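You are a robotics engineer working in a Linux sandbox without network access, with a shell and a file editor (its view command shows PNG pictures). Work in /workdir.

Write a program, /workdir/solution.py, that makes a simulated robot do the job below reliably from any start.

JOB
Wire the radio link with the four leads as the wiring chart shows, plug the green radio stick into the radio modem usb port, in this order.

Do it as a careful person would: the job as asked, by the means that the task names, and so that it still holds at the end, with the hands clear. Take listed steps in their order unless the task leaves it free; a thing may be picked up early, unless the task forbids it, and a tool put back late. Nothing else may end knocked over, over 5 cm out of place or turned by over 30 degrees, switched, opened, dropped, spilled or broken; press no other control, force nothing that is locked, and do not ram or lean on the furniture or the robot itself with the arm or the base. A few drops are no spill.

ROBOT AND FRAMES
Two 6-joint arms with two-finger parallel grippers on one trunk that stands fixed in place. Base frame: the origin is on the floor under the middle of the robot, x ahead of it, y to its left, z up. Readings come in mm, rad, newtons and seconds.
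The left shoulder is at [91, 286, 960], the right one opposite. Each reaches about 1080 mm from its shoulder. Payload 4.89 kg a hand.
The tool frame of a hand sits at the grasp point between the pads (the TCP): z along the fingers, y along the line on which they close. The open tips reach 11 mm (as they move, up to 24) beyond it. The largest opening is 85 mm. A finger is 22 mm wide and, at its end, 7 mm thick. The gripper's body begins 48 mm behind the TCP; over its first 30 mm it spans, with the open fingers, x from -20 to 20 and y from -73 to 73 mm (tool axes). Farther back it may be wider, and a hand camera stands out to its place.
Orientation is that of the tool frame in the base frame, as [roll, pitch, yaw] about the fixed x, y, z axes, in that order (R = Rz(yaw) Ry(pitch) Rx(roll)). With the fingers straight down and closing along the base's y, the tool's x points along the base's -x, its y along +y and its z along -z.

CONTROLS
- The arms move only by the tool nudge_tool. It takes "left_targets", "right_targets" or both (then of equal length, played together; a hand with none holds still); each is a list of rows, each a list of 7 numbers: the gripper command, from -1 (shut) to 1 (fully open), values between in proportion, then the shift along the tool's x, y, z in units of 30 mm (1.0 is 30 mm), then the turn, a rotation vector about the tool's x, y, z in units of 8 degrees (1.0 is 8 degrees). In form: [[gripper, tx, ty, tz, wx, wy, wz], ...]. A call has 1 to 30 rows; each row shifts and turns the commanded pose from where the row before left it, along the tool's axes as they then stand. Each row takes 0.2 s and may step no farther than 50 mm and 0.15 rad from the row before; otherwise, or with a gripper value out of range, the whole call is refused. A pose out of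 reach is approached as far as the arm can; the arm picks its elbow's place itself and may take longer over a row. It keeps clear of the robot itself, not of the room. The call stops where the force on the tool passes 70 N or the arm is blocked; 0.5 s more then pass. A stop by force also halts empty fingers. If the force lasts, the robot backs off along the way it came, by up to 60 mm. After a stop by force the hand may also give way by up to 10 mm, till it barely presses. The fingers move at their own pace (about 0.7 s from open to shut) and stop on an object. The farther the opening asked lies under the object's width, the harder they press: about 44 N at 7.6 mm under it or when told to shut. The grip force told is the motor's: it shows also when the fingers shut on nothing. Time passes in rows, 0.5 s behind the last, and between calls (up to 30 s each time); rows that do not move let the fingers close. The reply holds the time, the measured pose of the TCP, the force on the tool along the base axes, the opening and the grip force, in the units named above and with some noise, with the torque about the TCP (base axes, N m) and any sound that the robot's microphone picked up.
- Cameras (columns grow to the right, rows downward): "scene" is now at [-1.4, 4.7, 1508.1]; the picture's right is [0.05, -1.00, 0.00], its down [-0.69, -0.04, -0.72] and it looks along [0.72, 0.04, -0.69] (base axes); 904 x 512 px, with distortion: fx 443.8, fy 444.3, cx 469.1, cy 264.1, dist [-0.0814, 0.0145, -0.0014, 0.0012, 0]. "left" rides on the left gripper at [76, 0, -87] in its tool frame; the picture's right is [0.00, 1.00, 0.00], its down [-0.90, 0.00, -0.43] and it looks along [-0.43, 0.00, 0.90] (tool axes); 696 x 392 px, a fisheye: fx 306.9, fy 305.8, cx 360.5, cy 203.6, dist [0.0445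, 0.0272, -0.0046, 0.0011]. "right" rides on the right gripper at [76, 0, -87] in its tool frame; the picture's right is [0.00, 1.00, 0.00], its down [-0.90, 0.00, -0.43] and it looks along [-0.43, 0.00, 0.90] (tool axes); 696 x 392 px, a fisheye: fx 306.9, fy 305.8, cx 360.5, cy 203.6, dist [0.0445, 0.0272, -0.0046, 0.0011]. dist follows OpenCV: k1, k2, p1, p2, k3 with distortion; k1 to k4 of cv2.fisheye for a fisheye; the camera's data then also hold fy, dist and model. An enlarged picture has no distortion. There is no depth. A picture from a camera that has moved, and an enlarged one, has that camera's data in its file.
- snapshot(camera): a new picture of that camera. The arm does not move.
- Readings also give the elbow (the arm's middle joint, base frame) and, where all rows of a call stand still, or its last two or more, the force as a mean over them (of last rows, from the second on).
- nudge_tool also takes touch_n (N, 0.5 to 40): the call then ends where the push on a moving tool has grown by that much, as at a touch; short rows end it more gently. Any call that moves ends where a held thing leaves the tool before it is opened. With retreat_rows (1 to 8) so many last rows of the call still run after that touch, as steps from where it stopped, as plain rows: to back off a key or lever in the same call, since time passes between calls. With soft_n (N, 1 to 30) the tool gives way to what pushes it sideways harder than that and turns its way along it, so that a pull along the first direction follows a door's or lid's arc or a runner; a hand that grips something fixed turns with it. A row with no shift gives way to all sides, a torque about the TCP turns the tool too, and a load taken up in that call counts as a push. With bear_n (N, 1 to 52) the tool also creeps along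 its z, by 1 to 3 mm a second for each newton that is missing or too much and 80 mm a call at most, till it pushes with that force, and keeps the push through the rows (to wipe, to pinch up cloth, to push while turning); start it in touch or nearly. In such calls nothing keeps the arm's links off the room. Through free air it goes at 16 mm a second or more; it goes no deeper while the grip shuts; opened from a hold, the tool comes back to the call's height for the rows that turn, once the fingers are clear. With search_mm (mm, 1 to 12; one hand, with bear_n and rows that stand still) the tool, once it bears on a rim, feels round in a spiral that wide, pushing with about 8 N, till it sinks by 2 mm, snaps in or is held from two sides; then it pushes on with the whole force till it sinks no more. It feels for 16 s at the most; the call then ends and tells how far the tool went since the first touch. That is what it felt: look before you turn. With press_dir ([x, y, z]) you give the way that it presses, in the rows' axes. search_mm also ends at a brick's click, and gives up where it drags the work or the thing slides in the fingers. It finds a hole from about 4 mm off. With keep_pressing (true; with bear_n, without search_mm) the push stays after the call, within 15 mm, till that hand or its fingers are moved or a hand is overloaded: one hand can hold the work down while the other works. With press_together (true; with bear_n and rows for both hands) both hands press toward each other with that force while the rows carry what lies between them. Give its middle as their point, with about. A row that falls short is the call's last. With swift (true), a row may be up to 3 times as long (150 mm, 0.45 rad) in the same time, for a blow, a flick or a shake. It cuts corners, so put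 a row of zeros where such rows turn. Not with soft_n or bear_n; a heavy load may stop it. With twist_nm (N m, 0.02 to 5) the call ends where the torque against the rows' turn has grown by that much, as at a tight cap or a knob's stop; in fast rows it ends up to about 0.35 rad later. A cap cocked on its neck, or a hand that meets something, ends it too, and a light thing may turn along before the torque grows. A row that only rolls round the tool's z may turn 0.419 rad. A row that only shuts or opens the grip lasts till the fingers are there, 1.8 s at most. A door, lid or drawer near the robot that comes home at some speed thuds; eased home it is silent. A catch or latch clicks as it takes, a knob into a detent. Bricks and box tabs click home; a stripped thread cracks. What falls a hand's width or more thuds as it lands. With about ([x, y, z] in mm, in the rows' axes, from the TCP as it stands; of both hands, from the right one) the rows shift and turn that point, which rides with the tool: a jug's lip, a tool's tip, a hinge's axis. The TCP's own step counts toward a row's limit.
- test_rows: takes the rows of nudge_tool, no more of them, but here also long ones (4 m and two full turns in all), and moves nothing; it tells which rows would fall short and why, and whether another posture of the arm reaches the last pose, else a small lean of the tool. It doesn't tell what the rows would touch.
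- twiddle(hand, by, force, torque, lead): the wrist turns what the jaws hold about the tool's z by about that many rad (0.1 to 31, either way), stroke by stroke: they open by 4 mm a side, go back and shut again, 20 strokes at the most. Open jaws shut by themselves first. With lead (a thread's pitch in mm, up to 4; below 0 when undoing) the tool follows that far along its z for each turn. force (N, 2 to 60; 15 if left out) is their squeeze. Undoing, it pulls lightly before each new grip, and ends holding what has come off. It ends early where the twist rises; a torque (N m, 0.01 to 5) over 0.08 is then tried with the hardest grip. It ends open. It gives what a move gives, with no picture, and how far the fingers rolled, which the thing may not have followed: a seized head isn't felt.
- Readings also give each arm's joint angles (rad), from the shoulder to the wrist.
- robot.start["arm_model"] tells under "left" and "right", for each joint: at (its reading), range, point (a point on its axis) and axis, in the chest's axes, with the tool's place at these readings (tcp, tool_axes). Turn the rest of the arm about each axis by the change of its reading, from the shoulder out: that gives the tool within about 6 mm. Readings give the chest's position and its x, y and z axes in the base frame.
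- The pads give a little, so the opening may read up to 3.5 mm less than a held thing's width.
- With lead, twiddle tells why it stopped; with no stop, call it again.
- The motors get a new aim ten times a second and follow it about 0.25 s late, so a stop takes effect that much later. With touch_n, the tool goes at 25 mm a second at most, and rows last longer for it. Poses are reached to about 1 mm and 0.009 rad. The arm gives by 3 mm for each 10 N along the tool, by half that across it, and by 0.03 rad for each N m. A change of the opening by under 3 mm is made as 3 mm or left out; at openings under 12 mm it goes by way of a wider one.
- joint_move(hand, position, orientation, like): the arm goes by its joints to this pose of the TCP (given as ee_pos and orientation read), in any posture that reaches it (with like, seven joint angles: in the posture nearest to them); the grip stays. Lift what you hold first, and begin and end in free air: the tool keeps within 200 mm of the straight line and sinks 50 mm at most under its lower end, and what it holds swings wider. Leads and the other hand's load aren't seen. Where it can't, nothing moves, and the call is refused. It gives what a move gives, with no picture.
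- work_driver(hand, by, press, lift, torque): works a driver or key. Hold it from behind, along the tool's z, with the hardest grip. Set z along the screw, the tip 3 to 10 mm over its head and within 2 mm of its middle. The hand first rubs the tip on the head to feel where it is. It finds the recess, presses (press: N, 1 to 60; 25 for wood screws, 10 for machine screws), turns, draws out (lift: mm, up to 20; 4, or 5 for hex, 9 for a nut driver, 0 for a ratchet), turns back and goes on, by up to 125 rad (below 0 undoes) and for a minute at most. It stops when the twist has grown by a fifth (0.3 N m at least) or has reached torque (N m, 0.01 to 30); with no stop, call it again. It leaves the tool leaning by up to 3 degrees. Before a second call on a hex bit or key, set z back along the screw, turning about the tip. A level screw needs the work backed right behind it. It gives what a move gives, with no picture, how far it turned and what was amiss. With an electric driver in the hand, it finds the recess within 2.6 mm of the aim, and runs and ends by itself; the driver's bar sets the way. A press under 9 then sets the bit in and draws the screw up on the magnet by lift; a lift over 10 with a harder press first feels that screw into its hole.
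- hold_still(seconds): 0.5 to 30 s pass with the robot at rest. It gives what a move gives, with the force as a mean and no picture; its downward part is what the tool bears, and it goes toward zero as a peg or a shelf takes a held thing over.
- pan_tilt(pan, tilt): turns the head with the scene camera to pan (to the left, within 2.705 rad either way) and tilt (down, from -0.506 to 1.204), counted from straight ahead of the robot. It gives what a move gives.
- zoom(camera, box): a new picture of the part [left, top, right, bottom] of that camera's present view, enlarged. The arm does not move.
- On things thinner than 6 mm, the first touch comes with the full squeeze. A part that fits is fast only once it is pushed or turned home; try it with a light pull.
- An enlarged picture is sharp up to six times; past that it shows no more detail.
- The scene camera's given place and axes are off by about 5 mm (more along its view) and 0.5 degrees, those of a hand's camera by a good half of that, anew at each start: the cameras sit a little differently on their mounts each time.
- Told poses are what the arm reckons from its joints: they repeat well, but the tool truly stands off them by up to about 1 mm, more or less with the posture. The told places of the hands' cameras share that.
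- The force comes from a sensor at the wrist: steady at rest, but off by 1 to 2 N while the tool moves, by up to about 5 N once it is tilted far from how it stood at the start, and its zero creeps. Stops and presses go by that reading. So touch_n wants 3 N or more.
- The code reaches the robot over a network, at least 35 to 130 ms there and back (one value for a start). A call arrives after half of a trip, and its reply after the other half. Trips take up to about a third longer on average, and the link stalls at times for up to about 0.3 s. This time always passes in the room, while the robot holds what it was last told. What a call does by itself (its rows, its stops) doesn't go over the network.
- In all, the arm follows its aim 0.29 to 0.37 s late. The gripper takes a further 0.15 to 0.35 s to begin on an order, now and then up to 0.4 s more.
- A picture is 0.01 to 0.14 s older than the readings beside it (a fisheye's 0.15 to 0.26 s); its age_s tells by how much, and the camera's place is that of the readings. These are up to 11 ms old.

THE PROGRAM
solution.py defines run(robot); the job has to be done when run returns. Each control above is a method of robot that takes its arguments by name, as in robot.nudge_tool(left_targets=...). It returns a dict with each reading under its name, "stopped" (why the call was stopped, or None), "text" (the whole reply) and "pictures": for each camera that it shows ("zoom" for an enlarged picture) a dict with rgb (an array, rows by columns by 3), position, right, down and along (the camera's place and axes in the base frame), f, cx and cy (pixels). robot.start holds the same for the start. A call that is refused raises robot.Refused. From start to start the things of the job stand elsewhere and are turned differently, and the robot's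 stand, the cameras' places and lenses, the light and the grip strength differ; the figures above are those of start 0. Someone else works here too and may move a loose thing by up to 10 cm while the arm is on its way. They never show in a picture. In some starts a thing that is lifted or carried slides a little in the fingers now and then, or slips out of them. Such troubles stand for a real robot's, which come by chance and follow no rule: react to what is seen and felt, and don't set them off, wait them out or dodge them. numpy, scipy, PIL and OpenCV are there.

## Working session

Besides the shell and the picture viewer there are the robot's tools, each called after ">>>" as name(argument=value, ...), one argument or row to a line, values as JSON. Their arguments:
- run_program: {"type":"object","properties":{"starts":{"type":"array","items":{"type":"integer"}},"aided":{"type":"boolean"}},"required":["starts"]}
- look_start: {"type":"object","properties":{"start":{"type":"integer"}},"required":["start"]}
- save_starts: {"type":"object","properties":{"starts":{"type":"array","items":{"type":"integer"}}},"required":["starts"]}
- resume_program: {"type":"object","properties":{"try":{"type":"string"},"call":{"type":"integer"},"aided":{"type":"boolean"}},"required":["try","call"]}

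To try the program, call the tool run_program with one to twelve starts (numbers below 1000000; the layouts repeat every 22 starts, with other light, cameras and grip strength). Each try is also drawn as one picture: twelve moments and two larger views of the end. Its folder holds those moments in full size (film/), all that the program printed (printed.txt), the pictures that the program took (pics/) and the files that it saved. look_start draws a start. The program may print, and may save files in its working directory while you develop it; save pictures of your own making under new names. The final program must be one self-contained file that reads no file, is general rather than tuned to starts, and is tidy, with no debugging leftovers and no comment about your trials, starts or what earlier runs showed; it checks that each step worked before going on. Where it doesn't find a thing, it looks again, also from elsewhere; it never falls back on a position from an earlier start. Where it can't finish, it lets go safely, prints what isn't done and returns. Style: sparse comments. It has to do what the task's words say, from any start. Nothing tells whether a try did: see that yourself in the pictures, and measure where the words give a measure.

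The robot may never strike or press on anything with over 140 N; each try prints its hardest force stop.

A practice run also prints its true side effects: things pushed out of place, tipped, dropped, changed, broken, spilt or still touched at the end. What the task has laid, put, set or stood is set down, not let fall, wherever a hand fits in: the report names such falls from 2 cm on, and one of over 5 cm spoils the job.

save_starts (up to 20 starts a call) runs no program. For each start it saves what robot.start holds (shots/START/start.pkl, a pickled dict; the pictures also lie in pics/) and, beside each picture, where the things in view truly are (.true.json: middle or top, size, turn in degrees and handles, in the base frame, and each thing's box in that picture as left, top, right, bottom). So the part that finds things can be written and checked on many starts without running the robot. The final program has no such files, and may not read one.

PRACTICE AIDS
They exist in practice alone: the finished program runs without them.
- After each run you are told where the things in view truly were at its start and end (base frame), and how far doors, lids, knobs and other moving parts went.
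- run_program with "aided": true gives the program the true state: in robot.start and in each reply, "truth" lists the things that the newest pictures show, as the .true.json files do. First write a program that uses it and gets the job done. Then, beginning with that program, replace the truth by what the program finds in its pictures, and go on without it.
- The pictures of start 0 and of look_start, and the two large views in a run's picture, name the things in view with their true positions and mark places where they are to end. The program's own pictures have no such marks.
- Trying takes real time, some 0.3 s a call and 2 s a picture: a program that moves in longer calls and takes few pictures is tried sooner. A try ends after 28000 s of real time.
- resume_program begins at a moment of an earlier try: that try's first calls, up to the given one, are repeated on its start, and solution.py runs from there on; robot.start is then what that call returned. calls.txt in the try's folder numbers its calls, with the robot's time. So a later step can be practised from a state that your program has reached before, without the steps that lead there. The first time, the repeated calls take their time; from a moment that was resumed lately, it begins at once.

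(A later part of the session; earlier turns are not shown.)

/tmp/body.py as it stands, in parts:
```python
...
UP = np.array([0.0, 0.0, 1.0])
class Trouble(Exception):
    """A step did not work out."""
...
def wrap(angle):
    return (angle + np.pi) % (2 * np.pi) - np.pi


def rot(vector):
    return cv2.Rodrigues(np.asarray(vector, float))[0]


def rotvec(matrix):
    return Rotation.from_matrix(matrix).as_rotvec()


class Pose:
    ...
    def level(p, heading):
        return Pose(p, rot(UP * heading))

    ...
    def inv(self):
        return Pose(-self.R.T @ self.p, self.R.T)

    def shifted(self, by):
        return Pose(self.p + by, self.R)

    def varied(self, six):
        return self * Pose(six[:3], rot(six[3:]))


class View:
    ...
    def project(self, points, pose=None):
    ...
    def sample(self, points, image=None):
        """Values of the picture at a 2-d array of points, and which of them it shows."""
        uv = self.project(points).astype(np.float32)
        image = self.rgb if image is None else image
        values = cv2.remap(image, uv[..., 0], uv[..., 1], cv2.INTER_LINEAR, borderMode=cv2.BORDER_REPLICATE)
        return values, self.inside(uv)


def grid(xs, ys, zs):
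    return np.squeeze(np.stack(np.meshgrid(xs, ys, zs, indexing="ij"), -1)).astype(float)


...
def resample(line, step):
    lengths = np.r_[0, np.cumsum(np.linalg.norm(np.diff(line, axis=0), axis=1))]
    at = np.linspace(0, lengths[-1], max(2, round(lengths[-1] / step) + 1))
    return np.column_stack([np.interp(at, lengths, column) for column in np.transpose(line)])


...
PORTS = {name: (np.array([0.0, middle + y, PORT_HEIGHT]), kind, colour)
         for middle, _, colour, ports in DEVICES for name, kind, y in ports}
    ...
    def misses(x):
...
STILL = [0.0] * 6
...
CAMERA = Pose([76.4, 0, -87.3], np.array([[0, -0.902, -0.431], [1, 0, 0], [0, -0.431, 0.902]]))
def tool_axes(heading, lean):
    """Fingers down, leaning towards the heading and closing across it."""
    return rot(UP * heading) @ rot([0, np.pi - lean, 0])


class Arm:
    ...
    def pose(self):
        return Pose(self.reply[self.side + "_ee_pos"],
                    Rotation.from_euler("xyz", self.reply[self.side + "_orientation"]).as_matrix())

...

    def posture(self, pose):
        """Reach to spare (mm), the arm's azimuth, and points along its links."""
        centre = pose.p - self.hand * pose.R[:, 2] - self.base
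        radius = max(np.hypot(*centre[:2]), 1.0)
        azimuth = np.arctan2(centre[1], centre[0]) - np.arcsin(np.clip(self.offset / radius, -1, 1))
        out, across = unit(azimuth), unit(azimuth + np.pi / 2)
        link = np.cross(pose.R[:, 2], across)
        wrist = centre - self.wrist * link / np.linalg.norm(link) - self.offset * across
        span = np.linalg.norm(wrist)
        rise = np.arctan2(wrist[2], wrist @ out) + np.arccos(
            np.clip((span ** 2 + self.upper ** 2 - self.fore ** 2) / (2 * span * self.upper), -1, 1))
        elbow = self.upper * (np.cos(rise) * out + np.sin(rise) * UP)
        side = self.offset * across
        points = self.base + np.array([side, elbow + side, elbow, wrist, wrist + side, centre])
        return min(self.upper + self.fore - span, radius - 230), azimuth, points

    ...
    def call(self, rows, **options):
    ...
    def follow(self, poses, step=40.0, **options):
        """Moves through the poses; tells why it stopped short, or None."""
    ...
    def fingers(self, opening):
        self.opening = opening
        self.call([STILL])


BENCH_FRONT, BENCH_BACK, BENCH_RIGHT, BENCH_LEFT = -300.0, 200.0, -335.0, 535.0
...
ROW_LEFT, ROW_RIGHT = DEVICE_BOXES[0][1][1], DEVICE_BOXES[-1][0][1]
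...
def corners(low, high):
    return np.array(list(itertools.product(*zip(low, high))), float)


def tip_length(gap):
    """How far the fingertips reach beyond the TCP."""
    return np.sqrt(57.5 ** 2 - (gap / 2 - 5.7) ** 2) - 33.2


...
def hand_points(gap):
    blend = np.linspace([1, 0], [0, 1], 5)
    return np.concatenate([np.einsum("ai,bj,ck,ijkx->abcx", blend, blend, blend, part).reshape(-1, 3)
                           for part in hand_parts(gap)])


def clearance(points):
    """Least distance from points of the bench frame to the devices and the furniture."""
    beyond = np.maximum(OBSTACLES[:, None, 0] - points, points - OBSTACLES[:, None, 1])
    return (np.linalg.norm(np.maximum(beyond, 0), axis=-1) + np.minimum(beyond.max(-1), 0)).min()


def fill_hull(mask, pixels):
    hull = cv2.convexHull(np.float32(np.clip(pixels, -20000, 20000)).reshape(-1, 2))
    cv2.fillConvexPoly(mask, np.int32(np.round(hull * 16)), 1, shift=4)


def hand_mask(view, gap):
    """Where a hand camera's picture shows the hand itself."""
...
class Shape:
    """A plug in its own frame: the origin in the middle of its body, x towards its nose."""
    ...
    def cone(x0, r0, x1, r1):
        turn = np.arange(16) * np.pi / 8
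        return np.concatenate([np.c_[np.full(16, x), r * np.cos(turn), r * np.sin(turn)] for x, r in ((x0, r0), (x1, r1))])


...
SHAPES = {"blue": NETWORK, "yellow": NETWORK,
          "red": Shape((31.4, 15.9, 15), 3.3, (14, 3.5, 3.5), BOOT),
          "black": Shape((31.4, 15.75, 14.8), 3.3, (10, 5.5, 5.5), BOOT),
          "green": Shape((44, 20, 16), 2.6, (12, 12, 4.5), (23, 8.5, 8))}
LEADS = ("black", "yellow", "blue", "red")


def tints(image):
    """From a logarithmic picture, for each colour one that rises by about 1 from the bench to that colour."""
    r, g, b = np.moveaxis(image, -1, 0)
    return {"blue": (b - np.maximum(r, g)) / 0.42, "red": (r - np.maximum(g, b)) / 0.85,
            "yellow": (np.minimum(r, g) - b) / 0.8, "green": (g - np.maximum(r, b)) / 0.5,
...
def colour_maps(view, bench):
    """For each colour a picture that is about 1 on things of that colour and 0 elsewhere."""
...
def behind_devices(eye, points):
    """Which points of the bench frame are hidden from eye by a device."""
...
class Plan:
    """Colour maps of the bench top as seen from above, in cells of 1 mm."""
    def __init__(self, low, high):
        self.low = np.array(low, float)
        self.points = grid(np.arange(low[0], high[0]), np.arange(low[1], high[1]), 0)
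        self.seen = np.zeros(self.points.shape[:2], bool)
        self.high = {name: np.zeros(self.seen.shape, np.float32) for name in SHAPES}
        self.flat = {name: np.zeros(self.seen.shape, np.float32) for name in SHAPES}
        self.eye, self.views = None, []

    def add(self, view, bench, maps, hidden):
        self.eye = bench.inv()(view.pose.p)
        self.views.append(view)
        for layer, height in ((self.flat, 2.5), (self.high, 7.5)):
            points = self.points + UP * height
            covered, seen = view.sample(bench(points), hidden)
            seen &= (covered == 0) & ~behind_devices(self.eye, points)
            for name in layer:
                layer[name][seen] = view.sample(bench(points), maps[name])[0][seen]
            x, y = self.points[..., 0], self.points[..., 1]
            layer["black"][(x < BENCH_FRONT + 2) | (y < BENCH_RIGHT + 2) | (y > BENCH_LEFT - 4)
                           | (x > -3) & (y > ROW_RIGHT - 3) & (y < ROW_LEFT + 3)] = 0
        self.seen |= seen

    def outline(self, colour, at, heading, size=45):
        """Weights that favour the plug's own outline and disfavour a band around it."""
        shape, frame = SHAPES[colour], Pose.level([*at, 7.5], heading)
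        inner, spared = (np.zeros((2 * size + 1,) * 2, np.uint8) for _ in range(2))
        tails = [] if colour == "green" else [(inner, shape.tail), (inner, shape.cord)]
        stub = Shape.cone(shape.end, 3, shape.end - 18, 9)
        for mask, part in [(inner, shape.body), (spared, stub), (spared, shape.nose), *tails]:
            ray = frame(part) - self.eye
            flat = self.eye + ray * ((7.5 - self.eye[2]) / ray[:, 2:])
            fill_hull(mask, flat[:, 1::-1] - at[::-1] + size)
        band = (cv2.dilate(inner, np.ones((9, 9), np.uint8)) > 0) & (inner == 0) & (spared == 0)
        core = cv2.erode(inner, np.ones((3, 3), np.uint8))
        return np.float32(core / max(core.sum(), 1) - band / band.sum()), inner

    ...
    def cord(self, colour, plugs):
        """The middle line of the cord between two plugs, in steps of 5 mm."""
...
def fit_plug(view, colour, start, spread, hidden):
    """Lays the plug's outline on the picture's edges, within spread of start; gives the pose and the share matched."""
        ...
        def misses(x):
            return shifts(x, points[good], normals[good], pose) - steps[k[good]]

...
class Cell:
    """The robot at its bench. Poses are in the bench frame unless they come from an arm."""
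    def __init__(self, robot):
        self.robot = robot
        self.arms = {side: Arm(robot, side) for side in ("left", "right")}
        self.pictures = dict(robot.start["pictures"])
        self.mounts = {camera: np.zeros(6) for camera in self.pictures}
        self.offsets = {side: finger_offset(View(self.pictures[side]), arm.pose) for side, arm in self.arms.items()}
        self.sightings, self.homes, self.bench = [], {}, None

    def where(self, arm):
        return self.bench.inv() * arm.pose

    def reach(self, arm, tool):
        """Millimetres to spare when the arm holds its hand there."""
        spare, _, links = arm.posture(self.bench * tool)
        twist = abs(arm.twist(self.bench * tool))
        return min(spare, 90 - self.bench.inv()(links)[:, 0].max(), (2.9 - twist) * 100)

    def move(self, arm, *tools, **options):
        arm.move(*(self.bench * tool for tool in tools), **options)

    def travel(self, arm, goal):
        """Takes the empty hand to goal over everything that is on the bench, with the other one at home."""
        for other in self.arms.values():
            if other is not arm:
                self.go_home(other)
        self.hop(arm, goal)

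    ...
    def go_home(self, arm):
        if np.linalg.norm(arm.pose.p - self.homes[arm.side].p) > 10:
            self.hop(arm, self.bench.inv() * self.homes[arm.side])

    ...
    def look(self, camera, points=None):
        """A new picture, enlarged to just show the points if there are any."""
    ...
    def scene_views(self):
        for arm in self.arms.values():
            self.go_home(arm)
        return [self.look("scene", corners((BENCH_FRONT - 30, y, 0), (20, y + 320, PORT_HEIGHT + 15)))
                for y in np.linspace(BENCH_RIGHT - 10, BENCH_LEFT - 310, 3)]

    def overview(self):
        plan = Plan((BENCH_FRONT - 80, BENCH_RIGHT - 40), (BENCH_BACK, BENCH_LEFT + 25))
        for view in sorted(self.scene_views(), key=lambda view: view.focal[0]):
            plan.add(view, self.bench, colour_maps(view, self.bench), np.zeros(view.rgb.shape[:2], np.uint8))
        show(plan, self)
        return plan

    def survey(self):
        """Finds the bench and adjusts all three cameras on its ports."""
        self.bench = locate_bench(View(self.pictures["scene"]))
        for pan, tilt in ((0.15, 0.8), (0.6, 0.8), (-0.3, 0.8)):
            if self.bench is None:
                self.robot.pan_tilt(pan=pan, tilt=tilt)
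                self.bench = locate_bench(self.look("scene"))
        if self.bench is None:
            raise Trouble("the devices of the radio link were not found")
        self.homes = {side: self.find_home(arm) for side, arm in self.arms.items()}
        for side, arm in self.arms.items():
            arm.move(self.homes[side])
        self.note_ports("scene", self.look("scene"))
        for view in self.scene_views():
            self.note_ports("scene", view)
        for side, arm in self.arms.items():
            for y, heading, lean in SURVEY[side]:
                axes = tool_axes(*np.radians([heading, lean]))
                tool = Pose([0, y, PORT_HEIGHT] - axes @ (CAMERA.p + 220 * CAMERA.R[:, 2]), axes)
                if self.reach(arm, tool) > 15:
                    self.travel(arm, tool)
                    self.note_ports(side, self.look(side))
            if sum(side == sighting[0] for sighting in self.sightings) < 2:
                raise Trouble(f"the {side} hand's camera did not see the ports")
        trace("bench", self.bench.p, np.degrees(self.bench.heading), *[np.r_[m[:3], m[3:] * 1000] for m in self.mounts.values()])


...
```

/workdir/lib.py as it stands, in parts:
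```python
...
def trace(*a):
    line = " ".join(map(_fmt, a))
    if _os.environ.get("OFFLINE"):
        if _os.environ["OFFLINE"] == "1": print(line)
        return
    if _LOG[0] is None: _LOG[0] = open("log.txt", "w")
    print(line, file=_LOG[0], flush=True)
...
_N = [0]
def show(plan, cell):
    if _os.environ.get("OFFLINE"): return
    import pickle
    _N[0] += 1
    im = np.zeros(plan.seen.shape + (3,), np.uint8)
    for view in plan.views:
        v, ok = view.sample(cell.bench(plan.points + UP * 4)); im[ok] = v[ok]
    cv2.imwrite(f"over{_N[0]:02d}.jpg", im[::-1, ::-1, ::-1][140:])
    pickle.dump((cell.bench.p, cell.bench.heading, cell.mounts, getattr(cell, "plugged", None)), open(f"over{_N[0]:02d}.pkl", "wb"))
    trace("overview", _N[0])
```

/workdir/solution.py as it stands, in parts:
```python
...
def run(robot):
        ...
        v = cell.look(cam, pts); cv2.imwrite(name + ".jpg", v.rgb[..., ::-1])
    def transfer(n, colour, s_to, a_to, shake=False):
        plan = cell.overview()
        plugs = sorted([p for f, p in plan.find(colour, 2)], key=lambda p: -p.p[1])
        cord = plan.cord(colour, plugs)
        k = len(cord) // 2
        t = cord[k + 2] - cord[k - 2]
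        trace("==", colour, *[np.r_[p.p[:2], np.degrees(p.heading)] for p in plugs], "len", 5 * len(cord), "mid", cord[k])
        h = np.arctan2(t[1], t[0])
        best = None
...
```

```bash
cd /workdir && git init -q 2>/dev/null; mkdir -p old && cp -r src old/src_010 && rm src/g_skills.py && python3 - <<'E'
s=open('src/e_plugs.py').read()
s=s.replace('''        self.seen = np.zeros(self.points.shape[:2], bool)
        self.high = {name: np.zeros(self.seen.shape, np.float32) for name in SHAPES}
        self.flat = {name: np.zeros(self.seen.shape, np.float32) for name in SHAPES}
        self.eye, self.views = None, []

    def add(self, view, bench, maps, hidden):
        self.eye = bench.inv()(view.pose.p)
        self.views.append(view)
''','''        self.source = np.full(self.points.shape[:2], -1)
        self.high = {name: np.zeros(self.source.shape, np.float32) for name in SHAPES}
        self.flat = {name: np.zeros(self.source.shape, np.float32) for name in SHAPES}
        self.eyes = []
        self.views = []  # DEBUG

    def add(self, view, bench, hidden, radius=np.inf):
        """Enters what the view shows within radius of the point under the camera."""
        maps, eye = colour_maps(view, bench), bench.inv()(view.pose.p)
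        self.views.append(view)  # DEBUG
''')
s=s.replace('''            seen &= (covered == 0) & ~behind_devices(self.eye, points)
''','''            seen &= (covered == 0) & ~behind_devices(eye, points) & (np.linalg.norm((points - eye)[..., :2], axis=-1) < radius)
''')
s=s.replace('''        self.seen |= seen

''','''        self.source[seen] = len(self.eyes)
        self.eyes.append(eye)

    def read(self, layer, points):
        return ndimage.map_coordinates(layer, np.moveaxis(points[..., :2] - self.low, -1, 0), order=1, mode="nearest")

''')
s=s.replace('''        stub = Shape.cone(shape.end, 3, shape.end - 18, 9)
''','''        stub = Shape.cone(shape.end, 3, shape.end - 18, 9)
        eye = self.eyes[int(self.read(self.source, at[None])[0])]
''')
s=s.replace('''            ray = frame(part) - self.eye
            flat = self.eye + ray * ((7.5 - self.eye[2]) / ray[:, 2:])''','''            ray = frame(part) - eye
            flat = eye + ray * ((7.5 - eye[2]) / ray[:, 2:])''')
s=s.replace('''LEADS = ("black", "yellow", "blue", "red")
''','''LEADS = ("black", "yellow", "blue", "red")
CORD_LENGTH, CORD_RADIUS = 340.0, 2.4


def seat(colour, port):
    return Pose(PORTS[port][0] - [SHAPES[colour].half[0], 0, 0])
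''')
open('src/e_plugs.py','w').write(s)

s=open('src/c_arm.py').read()
s=s.replace('''    def posture(self, pose):''','''    def heard(self, sound):
        return any("heard" in line and sound in line for line in self.reply["text"].split("\\n"))

    def posture(self, pose):''')
open('src/c_arm.py','w').write(s)

s=open('src/f_cell.py').read()
s=s.replace('''        self.sightings, self.homes, self.bench = [], {}, None
''','''        self.sightings, self.homes, self.bench = [], {}, None
        self.plugged = {}
''')
s=s.replace('''    def move(self, arm, *tools, **options):''','''    def allows(self, arm, tools, gap, room=4.0):
        return (all(self.reach(arm, tool) > 8 for tool in tools)
                and all(clearance(tool(hand_points(gap))) > room for tool in tools))

    def move(self, arm, *tools, **options):''')
a=s.index("    def overview(self):"); b=s.index("    def survey(self):")
s=s[:a]+'''    def plugged_mask(self, view):
        mask = np.zeros(view.rgb.shape[:2], np.uint8)
        for port, colour in self.plugged.items():
            fill_hull(mask, view.project(self.bench(PORTS[port][0] + corners((-45, -12, -11), (0, 12, 11)))))
        return mask

    def overview(self):
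        plan = Plan((BENCH_FRONT - 80, BENCH_RIGHT - 40), (BENCH_BACK, BENCH_LEFT + 25))
        for view in sorted(self.scene_views(), key=lambda view: view.focal[0]):
            plan.add(view, self.bench, self.plugged_mask(view))
        show(plan, self)
        return plan

    def look_down(self, plan, x, y):
        """Adds to the plan what a hand's camera sees from above this place."""
        for lean, arm in itertools.product((0.0, 0.3, 0.6), self.arms.values()):
            axes = tool_axes(0, lean)
            tool = Pose([x, y, 0] - axes @ (CAMERA.p + 290 * CAMERA.R[:, 2]), axes)
            if self.allows(arm, [tool], 85, 15):
                arm.opening = 85.0
                self.travel(arm, tool)
                view = self.look(arm.side)
                plan.add(view, self.bench, hand_mask(view, arm.gap) | self.plugged_mask(view), 330)
                show(plan, self)
                return

'''+s[b:]
open('src/f_cell.py','w').write(s)
s=open('src/z_trace.py').read()
s=s.replace("plan.seen.shape","plan.source.shape").replace('[140:])','[int(plan.low[0]+len(im)-(170 if len(plan.views)>3 else 70)):])')
open('src/z_trace.py','w').write(s)
E
cat > src/g_leads.py <<'E'


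OPEN, PINCH_OPEN = 38.0, 20.0
LAID_WIDTH, LAID_END = 126.0, -272.0
SLOTS = range(int(BENCH_RIGHT) + 65, int(BENCH_LEFT) - 60, 10)


def plug_discs(colour, plug):
    """The plug as discs (x, y, radius) on the bench."""
    shape = SHAPES[colour]
    xs = np.arange(shape.end + 3, shape.tip - 2, 4)
    return np.c_[plug(np.outer(xs, [1, 0, 0]))[:, :2], np.where(abs(xs) < shape.half[0] - 3, shape.half[1], 5)]


def loop_discs(ports):
    """Where the cord of a lead that is plugged in at both ends hangs."""
    left, right = (PORTS[port][0][1] for port in ports)
    line = [(0, left), (-150, left), (-180, (left + right) / 2), (-150, right), (0, right)]
    line = resample(np.array(line), 5)
    return np.c_[line, np.full(len(line), 6)]


def finger_room(discs, point, heading, opening):
    """How far the discs keep from the open fingers and what lies between them."""
    local = abs((discs[:, :2] - point[:2]) @ rot(UP * heading)[:2, :2]) - [11, opening / 2 + 8]
    return np.min(np.linalg.norm(np.maximum(local, 0), axis=1) + np.minimum(local.max(1), 0) - discs[:, 2], initial=99)


class Lead:
    """A loose lead; its cord runs anticlockwise from the first plug to the second."""

    def __init__(self, plan, colour, plugs):
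        self.colour, self.plugs, self.cord = colour, plugs, plan.cord(colour, plugs)
        if cv2.contourArea(np.float32(self.cord), True) < 0:
            self.plugs, self.cord = plugs[::-1], self.cord[::-1]
        self.shown = plan.read(ndimage.maximum_filter(np.minimum(plan.flat[colour], 1), 3), self.cord)
        self.cord_discs = np.c_[self.cord, np.full(len(self.cord), CORD_RADIUS)]
        self.plug_discs = [plug_discs(colour, plug) for plug in self.plugs]
        self.discs = np.concatenate([self.plug_discs[0][::-1], self.cord_discs, self.plug_discs[1]])
        self.span = (self.discs[:, 1] - self.discs[:, 2]).min(), (self.discs[:, 1] + self.discs[:, 2]).max()

    def touching(self, other):
        """Which of the discs touch the other lead."""
        apart = np.linalg.norm(self.discs[:, None, :2] - other.discs[:, :2], axis=-1)
        return (apart < self.discs[:, None, 2] + other.discs[:, 2]).any(1)

    def hidden_by(self, plan, other):
        """How much of the lead's middle line shows the other's colour where they meet."""
        line = resample(np.c_[self.discs[:, :2], self.touching(other)], 1)
        line = line[line[:, 2] > 0.3]
        own, others = (np.minimum(plan.read(plan.flat[lead.colour], line), 1) for lead in (self, other))
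        return np.maximum(others - own, 0).sum()

    def pinches(self, discs):
        """Places to take the cord as (point, heading, length of the longer side), the nearest to its middle first."""
        found, n = [], len(self.cord)
        for k in range(11, n - 11):
            way = self.cord[k + 2] - self.cord[k - 2]
            heading, near = np.arctan2(way[1], way[0]), 5.0 * min(k, n - 1 - k)
            around = np.concatenate([discs, *self.plug_discs, self.cord_discs[:k - 6], self.cord_discs[k + 7:]])
            room = finger_room(around, self.cord[k], heading, PINCH_OPEN)
            if self.shown[k - 3:k + 4].min() > 0.55 and room > 1.5 and self.cord[k, 0] > BENCH_FRONT - 70:
                side = max(CORD_LENGTH - near, CORD_LENGTH / 2)
                found.append((side + 3 * max(8 - room, 0), np.r_[self.cord[k], CORD_RADIUS], heading, side))
        return [f[1:] for f in sorted(found, key=lambda f: f[0])]

    def ready(self, home, discs):
        """Whether it lies in front of its ports with both plugs free to be taken."""
        for k, plug in enumerate(self.plugs):
            around = np.concatenate([discs, self.plug_discs[1 - k], self.cord_discs[6:-6]])
            if abs(plug.heading) > 1.0 or finger_room(around, plug.p, plug.heading, OPEN) < 1:
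                return False
        return home - 105 < self.span[0] and self.span[1] < home + 105 and abs(np.mean(self.span) - home) < 40


def pinch(point, heading, tilt=0.0):
    """The tool's pose with a cord at point, running along heading between the ends of the pads."""
    axes = rot([0, -tilt, 0]) @ tool_axes(heading, 0)
    return Pose(point - axes[:, 2] * (tip_length(5) - CORD_RADIUS), axes)


def cord_path(cell, arm, points, heading):
    """Poses that take a pinched cord through the points, leaning where the reach is short, or None."""
    tools = []
    for point in points:
        leaning = (pinch(point, heading, tilt) for tilt in np.arange(0, min(0.01 * point[2], 0.75), 0.07))
        tools.append(next((tool for tool in leaning if cell.reach(arm, tool) > 14), None))
        if tools[-1] is None:
            return None
    return tools if cell.allows(arm, tools[::2] + tools[-1:], PINCH_OPEN, 8) else None


def hanging_height(cell, side):
    return side + (95 if cell.plugged else 65)


def lifting(cell, lead, point, side):
    """An arc up and over the plugs, so that they leave the bench without being dragged."""
    over = np.mean([plug.p for plug in lead.plugs], axis=0)
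    over = np.array([np.clip(over[0], BENCH_FRONT + 70, -60), np.clip(over[1], SLOTS[0], SLOTS[-1]), point[2]])
    arc = [over + (point - over) * (1 - t) + UP * (side + 20) * (1 - (1 - t) ** 1.7) for t in np.linspace(0, 1, 9)]
    return arc + [np.r_[over[:2], hanging_height(cell, side)]]


def laying(cell, slot, side):
    """Down and towards the robot, so that the plugs come to lie pointing at the devices."""
    end = np.array([min(LAID_END, -40 - side), slot, CORD_RADIUS + 1])
    arc = [end + [(side - 5) * (1 - t), 0, (side + 30) * (1 - t ** 1.7)] for t in np.linspace(0, 1, 9)]
    return [np.r_[arc[0][:2], hanging_height(cell, side)]] + arc


def sorting(spans, covers, homes, ready, slots, blocked):
    """The shortest list of moves (colour, slot) that leaves each lead by itself in front of its ports, or None."""
    colours = list(spans)

    def astray(state):
        return sum(colour not in ready if slot is None else abs(slot - homes[colour]) > 25
                   for colour, slot in zip(colours, state))

    start, count, done = (None,) * len(colours), itertools.count(), set()
    queue = [(0, 0, 0, start, [])]
    while queue and len(done) < 20000:
        _, _, cost, state, moves = heapq.heappop(queue)
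        if not astray(state):
            return moves
        if state in done:
            continue
        done.add(state)
        places = dict(zip(colours, state))
        for k, colour in enumerate(colours):
            taken = blocked + [spans[c] if s is None else (s - 58, s + 58) for c, s in places.items() if c != colour]
            free = [s for s in slots[colour, places[colour] is None]
                    if all(s + LAID_WIDTH / 2 < low or s - LAID_WIDTH / 2 > high for low, high in taken)]
            edges = [s for s in free if s - SLOTS.step not in free or s + SLOTS.step not in free]
            covered = sum(places[top] is None and places[colour] is None for top, under in covers if under == colour)
            for slot in set(edges + sorted(free, key=lambda s: abs(s - homes[colour]))[:1]):
                after = state[:k] + (slot,) + state[k + 1:]
                spent = cost + 1 + 6 * covered + 0.008 * min(abs(slot - homes[colour]), 25)
                heapq.heappush(queue, (spent + astray(after), next(count), spent, after, moves + [(colour, slot)]))
    return None
E
cat > src/h_hand.py <<'E'


HOVER, CARRY_HEIGHT, PUSH = 45.0, 53.0, 36.0
ON_BENCH = (9, 9, 2, 0.15, 0.08, 0.35)  # how far a fit may go from its start: mm along x, y, z and rad about them
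IN_HAND = (6, 0.7, 4, 0.03, 0.2, 0.04)
IN_PORT = (6, 3, 3, 0.05, 0.05, 0.05)


def grip_of(colour, lean):
    """Where a plug sits in the tool frame when the fingertips end just short of its underside."""
    c, s, tip, half = np.cos(lean), np.sin(lean), tip_length(20), SHAPES[colour].half
    back = max(tip * s + 11 * c - half[0] + 5, 18 * s)
    return Pose([-back, 0, tip * c + 11 * s + 1.2 - half[2]], tool_axes(0, lean)).inv()


def carrying(colour, plug, port):
    """The plug's way from where it lies to just in front of the port, over the cords."""
    front = seat(colour, port).shifted([SHAPES[colour].half[0] - SHAPES[colour].tip - 6, 0, 0])
    lane = min(plug.p[0], -75)
    return [Pose.level([*plug.p[:2], CARRY_HEIGHT], plug.heading), Pose.level([lane, plug.p[1], CARRY_HEIGHT], plug.heading),
            Pose([max(lane, -110), front.p[1], CARRY_HEIGHT]), Pose([front.p[0] - 10, front.p[1], CARRY_HEIGHT]), front]


class Hand:
    """What one arm does with plugs and cords."""

    def __init__(self, cell, arm):
        self.cell, self.arm = cell, arm
        self.colour = self.grip = self.sighted = self.hanging = None

    @property
    def tool(self):
        return self.cell.where(self.arm)

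    @property
    def plug(self):
        return self.tool * self.grip

    def guarded(self, *tools, force=8.0, step=20.0):
        """Moves slowly and ends at a touch; tells whether the way was free."""
        stopped = self.arm.follow([self.cell.bench * tool for tool in tools], step, touch_n=force)
        return not stopped and np.linalg.norm(self.tool.p - tools[-1].p) < 4

    def fit(self, colour, guess, spread, shifts):
        """The plug near guess as a close-up shows it, or None."""
        bench, best = self.cell.bench, (None, 0.0)
        view = self.cell.look(self.arm.side, guess(corners((-50, -32, -7), (42, 32, 8))))
        hidden = hand_mask(view, self.arm.gap)
        for shift in shifts:
            found = fit_plug(view, colour, bench * guess.varied(np.array(shift, float)), spread, hidden)
            best = max(best, found, key=lambda f: f[1])
            if best[1] > 0.93:
                break
        trace("fit", colour, best[1], best[0] and (guess.inv() * bench.inv() * best[0]).p,
              best[0] and np.degrees(rotvec((guess.inv() * bench.inv() * best[0]).R)))
        return bench.inv() * best[0] if best[1] > 0.7 else None

    def hover_over(self, colour, guess, grip):
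        """Goes over the plug, following it if it lies elsewhere; gives its pose."""
        starts = [(0, y, 0, 0, 0, turn) for turn in (0, np.pi) for y in (0, 10, -10)]
        self.cell.travel(self.arm, (guess * grip.inv()).shifted(UP * HOVER))
        plug = self.fit(colour, guess, ON_BENCH, starts)
        if plug is None or abs(wrap(plug.heading - guess.heading)) > 0.6:
            raise Trouble(f"the {colour} plug is not as it was seen")
        return Pose.level([*plug.p[:2], guess.p[2]], plug.heading)

    def close_on(self, colour, plug, grip):
        """Comes down round the plug and shuts in stages, which tells if anything else is between the pads."""
        arm, tool, width = self.arm, plug * grip.inv(), 2 * SHAPES[colour].half[1]
        if not self.cell.allows(arm, [tool], round(arm.opening), 1):
            raise Trouble(f"there is no room for the hand at the {colour} plug")
        self.cell.move(arm, tool.shifted(UP * 22), exact=True)
        if not self.guarded(tool, force=5) and self.tool.p[2] > tool.p[2] + 2:
            raise Trouble(f"something is in the fingers' way at the {colour} plug")
        arm.fingers(width + 6)
        arm.fingers(width + 1.5)
        trace("staged", arm.gap, arm.squeeze)
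        if arm.squeeze < 2.5:
            arm.fingers(0)
        trace("shut", arm.gap, arm.squeeze)
        if arm.opening > 0 or abs(arm.gap - width) > 1.6:
            raise Trouble(f"the fingers did not close cleanly on the {colour} plug")
        self.colour, self.grip = colour, self.square(self.tool.inv() * plug)
        self.sighted = self.sight_grip()

    @staticmethod
    def square(grip):
        """The same place in the hand, but centred between the pads and flat against them."""
        return Pose(grip.p * [1, 0, 1], rot([0, np.arctan2(-grip.R[2, 0], grip.R[0, 0]), 0]))

    def sight_grip(self):
        starts = [(x, 0, 0, 0, pitch, 0) for pitch in (0, 0.3, -0.3) for x in (0, 7, -7)]
        plug = self.fit(self.colour, self.plug, IN_HAND, starts)
        if plug is None:
            raise Trouble(f"the {self.colour} plug is not properly in the hand")
        return self.square(self.tool.inv() * plug)

    def mind_slide(self):
        """Looks whether the plug has slid in the fingers and allows for it; tells whether it had."""
        sighted = self.sight_grip()
        slide, nose = self.sighted.inv() * sighted, [SHAPES[self.colour].tip, 0, 0]
        trace("slide", slide(nose) - nose, np.degrees(rotvec(slide.R)))
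        if np.linalg.norm(slide(nose) - nose) < 1.5 and np.linalg.norm(rotvec(slide.R)) < 0.05:
            return False
        self.grip, self.sighted = self.grip * slide, sighted
        return True

    def carry(self, *plugs):
        tools = [plug * self.grip.inv() for plug in plugs]
        if not self.cell.allows(self.arm, tools, 16, 1):
            raise Trouble(f"the {self.colour} plug sits badly in the hand")
        if not self.guarded(*tools, force=8):
            raise Trouble(f"the {self.colour} plug was caught or lost on its way")

    def let_go(self):
        self.arm.fingers(max(self.arm.gap + 11, min(self.arm.opening, OPEN)))
        self.colour = self.grip = self.hanging = None
        self.cell.move(self.arm, self.tool.shifted(UP * max(HOVER + 25 - self.tool.p[2] / 2, 25)), step=15)

    def push(self, **options):
        self.arm.call([STILL] * 3, press_dir=list(self.grip.R[:, 0]), **options)
        trace(*[l[:200] for l in self.arm.reply["text"].split("\n") if "went" in l or "felt" in l])
        return self.arm.heard("snap")

    def plug_in(self, colour, guess, grip, port, opening):
        self.arm.opening = opening
        plug = self.hover_over(colour, guess, grip)
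        self.close_on(colour, plug, grip)
        way = carrying(colour, plug, port)
        self.carry(*way[:-1])
        for _ in range(3):
            self.mind_slide()
            self.carry(way[-1])
            if not self.mind_slide():
                break
        self.cell.move(self.arm, way[-1].shifted([4, 0, 0]) * self.grip.inv(), step=10, exact=True)
        clicked = self.push(bear_n=PUSH, search_mm=4)
        trace("pushed", clicked, self.plug.p - seat(colour, port).p)
        if not clicked and self.plug.p[0] > way[-1].p[0] + 9:
            clicked = self.push(bear_n=PUSH + 10)
            trace("pushed", clicked, self.plug.p - seat(colour, port).p)
        if not clicked:
            raise Trouble(f"the {colour} plug did not click into {port}")
        self.cell.plugged[port] = colour
        self.let_go()

    def seated(self, port):
        """Looks whether the plug is home in the port."""
        colour = self.cell.plugged[port]
        home = seat(colour, port)
        plug = self.fit(colour, home, IN_PORT, [(0,) * 6, (-6, 0, 0, 0, 0, 0)])
        return plug is not None and np.linalg.norm(plug.p - home.p) < 3

    def spot_cord(self, colour, point, heading):
        """The cord that passes near point as a close-up shows it."""
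        view = self.cell.look(self.arm.side, point + corners((-45, -45, 0), (45, 45, 0)))
        image, best = np.minimum(colour_maps(view, self.cell.bench)[colour], 1), []
        shifts = np.arange(-16, 16.1, 0.5)
        for turn in np.arange(-0.4, 0.41, 0.1):
            frame = Pose.level(point, heading + turn)
            across = view.sample(self.cell.bench(frame(grid(np.arange(-10, 11), shifts, 0))), image)[0].mean(0)
            match = ndimage.uniform_filter1d(across, 9) - 0.004 * abs(shifts)
            best.append((match.max() - 0.1 * abs(turn), shifts[match.argmax()], turn))
        match, shift, turn = max(best)
        trace("cord", colour, match, shift, turn)
        if match < 0.45:
            raise Trouble(f"the {colour} cord is not where it was seen")
        return Pose.level(point, heading + turn)([0, shift, 0]), heading + turn

    def transfer(self, colour, point, heading, lift, lay):
        """Pinches the cord, lifts the whole lead and lays it down again."""
        cell, arm = self.cell, self.arm
        arm.opening = PINCH_OPEN
        cell.travel(arm, pinch(point, heading).shifted(UP * HOVER))
        tool = pinch(*self.spot_cord(colour, point, heading))
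        cell.move(arm, tool.shifted(UP * 12))
        self.guarded(tool.shifted(UP * -3), force=3.5, step=4)
        trace("tips", self.tool.p[2] - tool.p[2])
        if self.tool.p[2] > tool.p[2] + 2.5:
            raise Trouble(f"something is in the fingers' way at the {colour} cord")
        arm.fingers(0)
        trace("pinched", arm.gap, arm.squeeze)
        if not 1.2 < arm.gap < 5.5:
            raise Trouble(f"the fingers did not close cleanly on the {colour} cord")
        self.hanging = lift[::-1]
        if not self.guarded(*lift[1:], force=8):
            raise Trouble(f"the {colour} lead was caught or lost as it was lifted")
        self.hanging = lay
        cell.move(arm, lay[0], step=25)
        cell.move(arm, *lay[1:-1], step=15)
        self.guarded(lay[-1], force=4, step=10)
        self.let_go()

    def slide(self, colour, guess, grip, places):
        """Presses on top of a plug with the shut fingers and draws it over the bench."""
        self.arm.opening = 0.0
        plug = self.hover_over(colour, guess, grip)
        tool = plug * grip.inv()
        self.cell.move(self.arm, tool.shifted(UP * 10))
        self.guarded(tool.shifted(UP * -5), force=4, step=4)
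        trace("tips", self.tool.p[2] - tool.p[2])
        if abs(self.tool.p[2] - tool.p[2]) > 3.5:
            raise Trouble(f"the fingers did not come down on the {colour} plug")
        tool = self.tool
        self.arm.follow([self.cell.bench * tool.shifted(np.r_[place - plug.p[:2], 0]) for place in places], 10,
                        bear_n=6, press_dir=list(-tool.R[2]))
        self.cell.move(self.arm, self.tool.shifted(UP * HOVER), step=15)

    def give_up(self):
        """Sets down what is still in the hand and rises."""
        if self.hanging and self.arm.gap > 0.7:
            nearest = np.argmin([np.linalg.norm(tool.p - self.tool.p) for tool in self.hanging])
            self.guarded(*self.hanging[nearest:], force=8)
        elif self.colour and self.arm.gap > 8:
            tool, plug = self.tool, self.plug
            if plug.p[0] > -70 and plug.p[1] < ROW_LEFT:
                self.guarded(tool.shifted([-70 - plug.p[0], 0, 0]), force=30)
            self.guarded(self.tool.shifted(UP * (SHAPES[self.colour].half[2] - plug.p[2])), force=4)
        if self.tool.p[2] < 320:
            self.let_go()
E
cat > src/i_job.py <<'E'


WIRING = {"black": ("24V", "DC"), "yellow": ("LAN", "2"), "blue": ("3", "NET"), "red": ("TRIG", "IN")}
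STICK_PORT = "USB"
BENCH_SPOTS = [(-170, y) for y in (380, 200, 20, -170)]
STICK_SPOTS = [(40, 470), (130, 440), (-120, 430), (130, 300)] + BENCH_SPOTS
LEANS = np.radians([16, 24, 8, 32, 40])


class Job:
    def __init__(self, robot):
        self.cell = Cell(robot)
        self.hands = [Hand(self.cell, arm) for arm in self.cell.arms.values()]
        self.wiring = WIRING
        self.laid_home = dict.fromkeys(LEADS, 0)
        self.misses = dict.fromkeys(SHAPES, 0)
        self.slots = {}

    def open_ports(self, colour):
        return [port for port in self.wiring[colour] if port not in self.cell.plugged]

    def find(self, plan, colour, count, spots):
        """The loose plugs of a colour; looks from nearer by if the plan shows too few."""
        for spot in [*spots, None]:
            found = [plug for fit, plug in plan.find(colour, count) if fit > 0.48]
            if len(found) == count:
                trace("found", colour, *[np.r_[p.p[:2], np.degrees(p.heading)] for p in found])
                return found
            if spot:
                self.cell.look_down(plan, *spot)
        raise Trouble(f"a {colour} plug is nowhere to be seen")

    def loops(self):
        return np.concatenate([np.zeros((0, 3))] + [loop_discs(self.wiring[c]) for c in LEADS if not self.open_ports(c)])

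    def plug_in(self, colour, plug, port, discs):
        """Takes the plug to the port; where the hand has no room for that, draws the plug into the open."""
        cell, width = self.cell, 2 * SHAPES[colour].half[1]
        roomy = finger_room(discs, plug.p, plug.heading, OPEN) > 3
        opening = OPEN if roomy else width + 10
        way = [plug, *carrying(colour, plug, port), seat(colour, port)]
        hands = sorted(self.hands, key=lambda hand: -cell.reach(hand.arm, way[-1] * grip_of(colour, LEANS[0]).inv()))
        for lean, hand in itertools.product(LEANS, hands):
            grip = grip_of(colour, lean)
            tools = [pose * grip.inv() for pose in way]
            if (cell.allows(hand.arm, tools[:3], round(opening), 7) and cell.allows(hand.arm, tools[3:], 28, 2)):
                trace("plug in", colour, port, hand.arm.side, np.degrees(lean), opening)
                hand.plug_in(colour, plug, grip, port, opening)
                if not hand.seated(port):
                    trace("NOT SEATED?")
                return
        self.draw_out(colour, plug, port)

    def draw_out(self, colour, plug, port):
        cell, (x, y) = self.cell, plug.p[:2]
        if x > -45:
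            lane = ROW_LEFT + 66 if y > ROW_LEFT - 150 else ROW_RIGHT - 40
            places = [(x, lane), (-50, lane), (-110, lane - 20 * np.sign(lane))] if x > -10 or y > ROW_LEFT else [(-110, y)]
        else:
            places = [(-130, y + np.clip(PORTS[port][0][1] - y, -100, 100))]
        places = np.array(places, float)
        line = resample(np.r_[[[x, y]], places], 20)
        for lean, heading, hand in itertools.product(np.radians([0, 8, 16, 24, 32]), np.radians([0, 90, -90, 45, -45]), self.hands):
            axes = tool_axes(heading, 0)
            axes = rot([0, -lean, 0]) @ axes
            lowest = corners((-11, -7.5, tip_length(0)), (11, 7.5, tip_length(0))) @ axes.T
            lowest = lowest[lowest[:, 2] < lowest[:, 2].min() + 0.1].mean(0)
            tools = [Pose(np.r_[point, 2 * SHAPES[colour].half[2]] - lowest, axes) for point in line]
            if cell.allows(hand.arm, tools + [tools[0].shifted(UP * HOVER)], 0, 5):
                trace("draw out", colour, hand.arm.side, np.degrees([lean, heading]), places)
                return hand.slide(colour, plug, tools[0].inv() * plug, places)
        raise Trouble(f"no hand can get at the {colour} plug")

    def free_slots(self, hand, flip, side):
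        key = hand.arm.side, flip, 20 * np.ceil(side / 20 - 0.5), bool(self.cell.plugged)
        if key not in self.slots:
            self.slots[key] = [s for s in SLOTS if cord_path(self.cell, hand.arm, laying(self.cell, s, key[2] + 10), flip - np.pi / 2)]
        return self.slots[key]

    def lifts(self, lead, discs):
        """The ways of lifting a lead, one for each hand and each way round of it."""
        found, pinches = [], lead.pinches(discs)
        for hand, flip in itertools.product(self.hands, (0, np.pi)):
            for point, heading, side in pinches[:24:3]:
                lift = cord_path(self.cell, hand.arm, lifting(self.cell, lead, point, side), heading + flip)
                if lift:
                    found.append((side, hand, flip, point, heading + flip, lift))
                    break
        return sorted(found, key=lambda f: f[0])

    def sort(self, plan, leads, fixed):
        """Moves one lead if they don't all lie in front of their ports yet; tells whether it did."""
        homes = {c: np.mean([PORTS[port][0][1] for port in self.wiring[c]]) for c in leads}
        covers = []
        for a, b in itertools.combinations(leads.values(), 2):
            balance = b.hidden_by(plan, a) - a.hidden_by(plan, b)
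            if a.touching(b).any():
                trace("touch", a.colour, b.colour, b.hidden_by(plan, a), a.hidden_by(plan, b))
            if abs(balance) > 1:
                covers.append((a.colour, b.colour) if balance > 0 else (b.colour, a.colour))

        def others(colour, without=()):
            return np.concatenate([fixed] + [lead.discs for c, lead in leads.items() if c != colour and c not in without])

        ready = [c for c, lead in leads.items() if self.laid_home[c] > 2 or not self.misses[c] > 1
                 and lead.ready(homes[c], others(c)) and not any(c in pair for pair in covers)]
        trace("covers", covers, "ready", ready, {c: np.round(l.span).tolist() for c, l in leads.items()})
        if len(ready) == len(leads):
            return False
        lifts = {c: self.lifts(lead, others(c, [top for top, under in covers if under == c])) for c, lead in leads.items()}
        slots = {(c, True): sorted({s for side, hand, flip, *_ in lifts[c] for s in self.free_slots(hand, flip, side)}) for c in leads}
        slots.update({(c, False): SLOTS for c in leads})
        near = fixed[fixed[:, 0] < -85]
        blocked = [(y - radius, y + radius) for _, y, radius in near]
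        moves = sorting({c: lead.span for c, lead in leads.items()}, covers, homes, ready, slots, blocked)
        trace("moves", moves)
        if not moves:
            return False
        colour, slot = moves[0]
        side, hand, flip, point, heading, lift = next(f for f in lifts[colour] if slot in self.free_slots(f[1], f[2], f[0]))
        lay = cord_path(self.cell, hand.arm, laying(self.cell, slot, side), flip - np.pi / 2)
        trace("transfer", colour, slot, hand.arm.side, point, side)
        if lay is None:
            raise Trouble(f"the {colour} lead can't be laid down within reach")
        hand.transfer(colour, point, heading, lift, lay)
        self.laid_home[colour] += abs(slot - homes[colour]) <= 25
        self.misses[colour] = 0
        return True

    def wire_step(self):
        plan = self.cell.overview()
        plugs = {c: self.find(plan, c, len(self.open_ports(c)), BENCH_SPOTS) for c in LEADS if self.open_ports(c)}
        leads = {c: Lead(plan, c, found) for c, found in plugs.items() if len(found) == 2}
        stick = [plug_discs("green", plug) for fit, plug in plan.find("green", 1) if fit > 0.48]
        fixed = np.concatenate([self.loops(), *stick])
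        draw(plan, leads)
        if len(leads) == len(plugs) and self.sort(plan, leads, fixed):
            return
        colour = min(plugs, key=lambda c: len(plugs[c]))
        plug = max(plugs[colour], key=lambda plug: plug.p[1])
        discs = np.concatenate([fixed] + [lead.discs for c, lead in leads.items() if c != colour])
        self.misses[colour] += 1
        self.plug_in(colour, plug, self.open_ports(colour)[0], discs)
        self.misses[colour] = 0

    def stick_step(self):
        plan = self.cell.overview()
        self.plug_in("green", self.find(plan, "green", 1, STICK_SPOTS)[0], STICK_PORT, self.loops())

    def missing(self):
        wanted = [(colour, port) for colour in LEADS for port in self.wiring[colour]] + [("green", STICK_PORT)]
        return [(colour, port) for colour, port in wanted if port not in self.cell.plugged]

    def work(self):
        self.cell.survey()
        setbacks = 0
        for _ in range(40):
            if not self.missing():
                break
            try:
                self.stick_step() if self.missing()[0][0] == "green" else self.wire_step()
            except Trouble as trouble:
                print("Trying again:", trouble)
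                trace("TROUBLE", trouble)
                for hand in self.hands:
                    hand.give_up()
                setbacks += 1
                if setbacks > 4:
                    break
        for arm in self.cell.arms.values():
            self.cell.go_home(arm)


def run(robot):
    job = Job(robot)
    try:
        job.work()
    except (Trouble, robot.Refused) as trouble:
        print("Stopped:", trouble)
    for colour, port in job.missing():
        print(f"Not done: {colour} plug into {port}")
    job.cell.overview()  # DEBUG
E
cat >> src/z_trace.py <<'E'
def draw(plan, leads):
    if _os.environ.get("OFFLINE"): return
    f = f"over{_N[0]:02d}.jpg"; im = cv2.imread(f)
    top = plan.low[0] + im.shape[0] - 1; left = plan.low[1] + im.shape[1] - 1
    for lead in leads.values():
        for x, y, r in lead.discs[::2]: cv2.circle(im, (int(left - y), int(top - x)), 1, (255, 255, 255), -1)
    cv2.imwrite(f.replace("over", "seen"), im)
E
cat > build.sh <<'E'
#!/bin/bash
# usage: build.sh [main file]  -> solution.py (with tracing) and lib.py (for offline use)
cd /workdir
cat src/[a-w]_*.py > /tmp/body.py
cat /tmp/body.py src/z_trace.py > lib.py
cat /tmp/body.py src/z_trace.py $1 > solution.py
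python3 -m py_compile solution.py
E
./build.sh; python3 -c "import pyflakes" 2>&1; ls runs/010_start7/pics | head -40; cat runs/010_start7/pics/$(ls runs/010_start7/pics | grep zoom.json | head -1)
```

```text
Traceback (most recent call last):
  File "<string>", line 1, in <module>
    import pyflakes
ModuleNotFoundError: No module named 'pyflakes'
000_left.json
000_left.png
000_right.json
000_right.png
000_scene.json
000_scene.png
004_scene.json
004_scene.png
005_zoom.json
005_zoom.png
006_zoom.json
006_zoom.png
007_zoom.json
007_zoom.png
010_left.json
010_left.png
012_left.json
012_left.png
015_left.json
015_left.png
017_left.json
017_left.png
020_left.json
020_left.png
024_right.json
024_right.png
026_right.json
026_right.png
029_right.json
029_right.png
031_right.json
031_right.png
034_right.json
034_right.png
037_zoom.json
037_zoom.png
038_zoom.json
038_zoom.png
039_zoom.json
039_zoom.png
{"position": [-0.0, 4.6, 1510.8], "right": [0.0533, -0.9986, 0.0], "down": [-0.67, -0.0358, -0.7415], "along": [0.7404, 0.0395, -0.671], "f": 1751.6, "cx": 42.6, "cy": 122.2, "age_s": 0.046}
```

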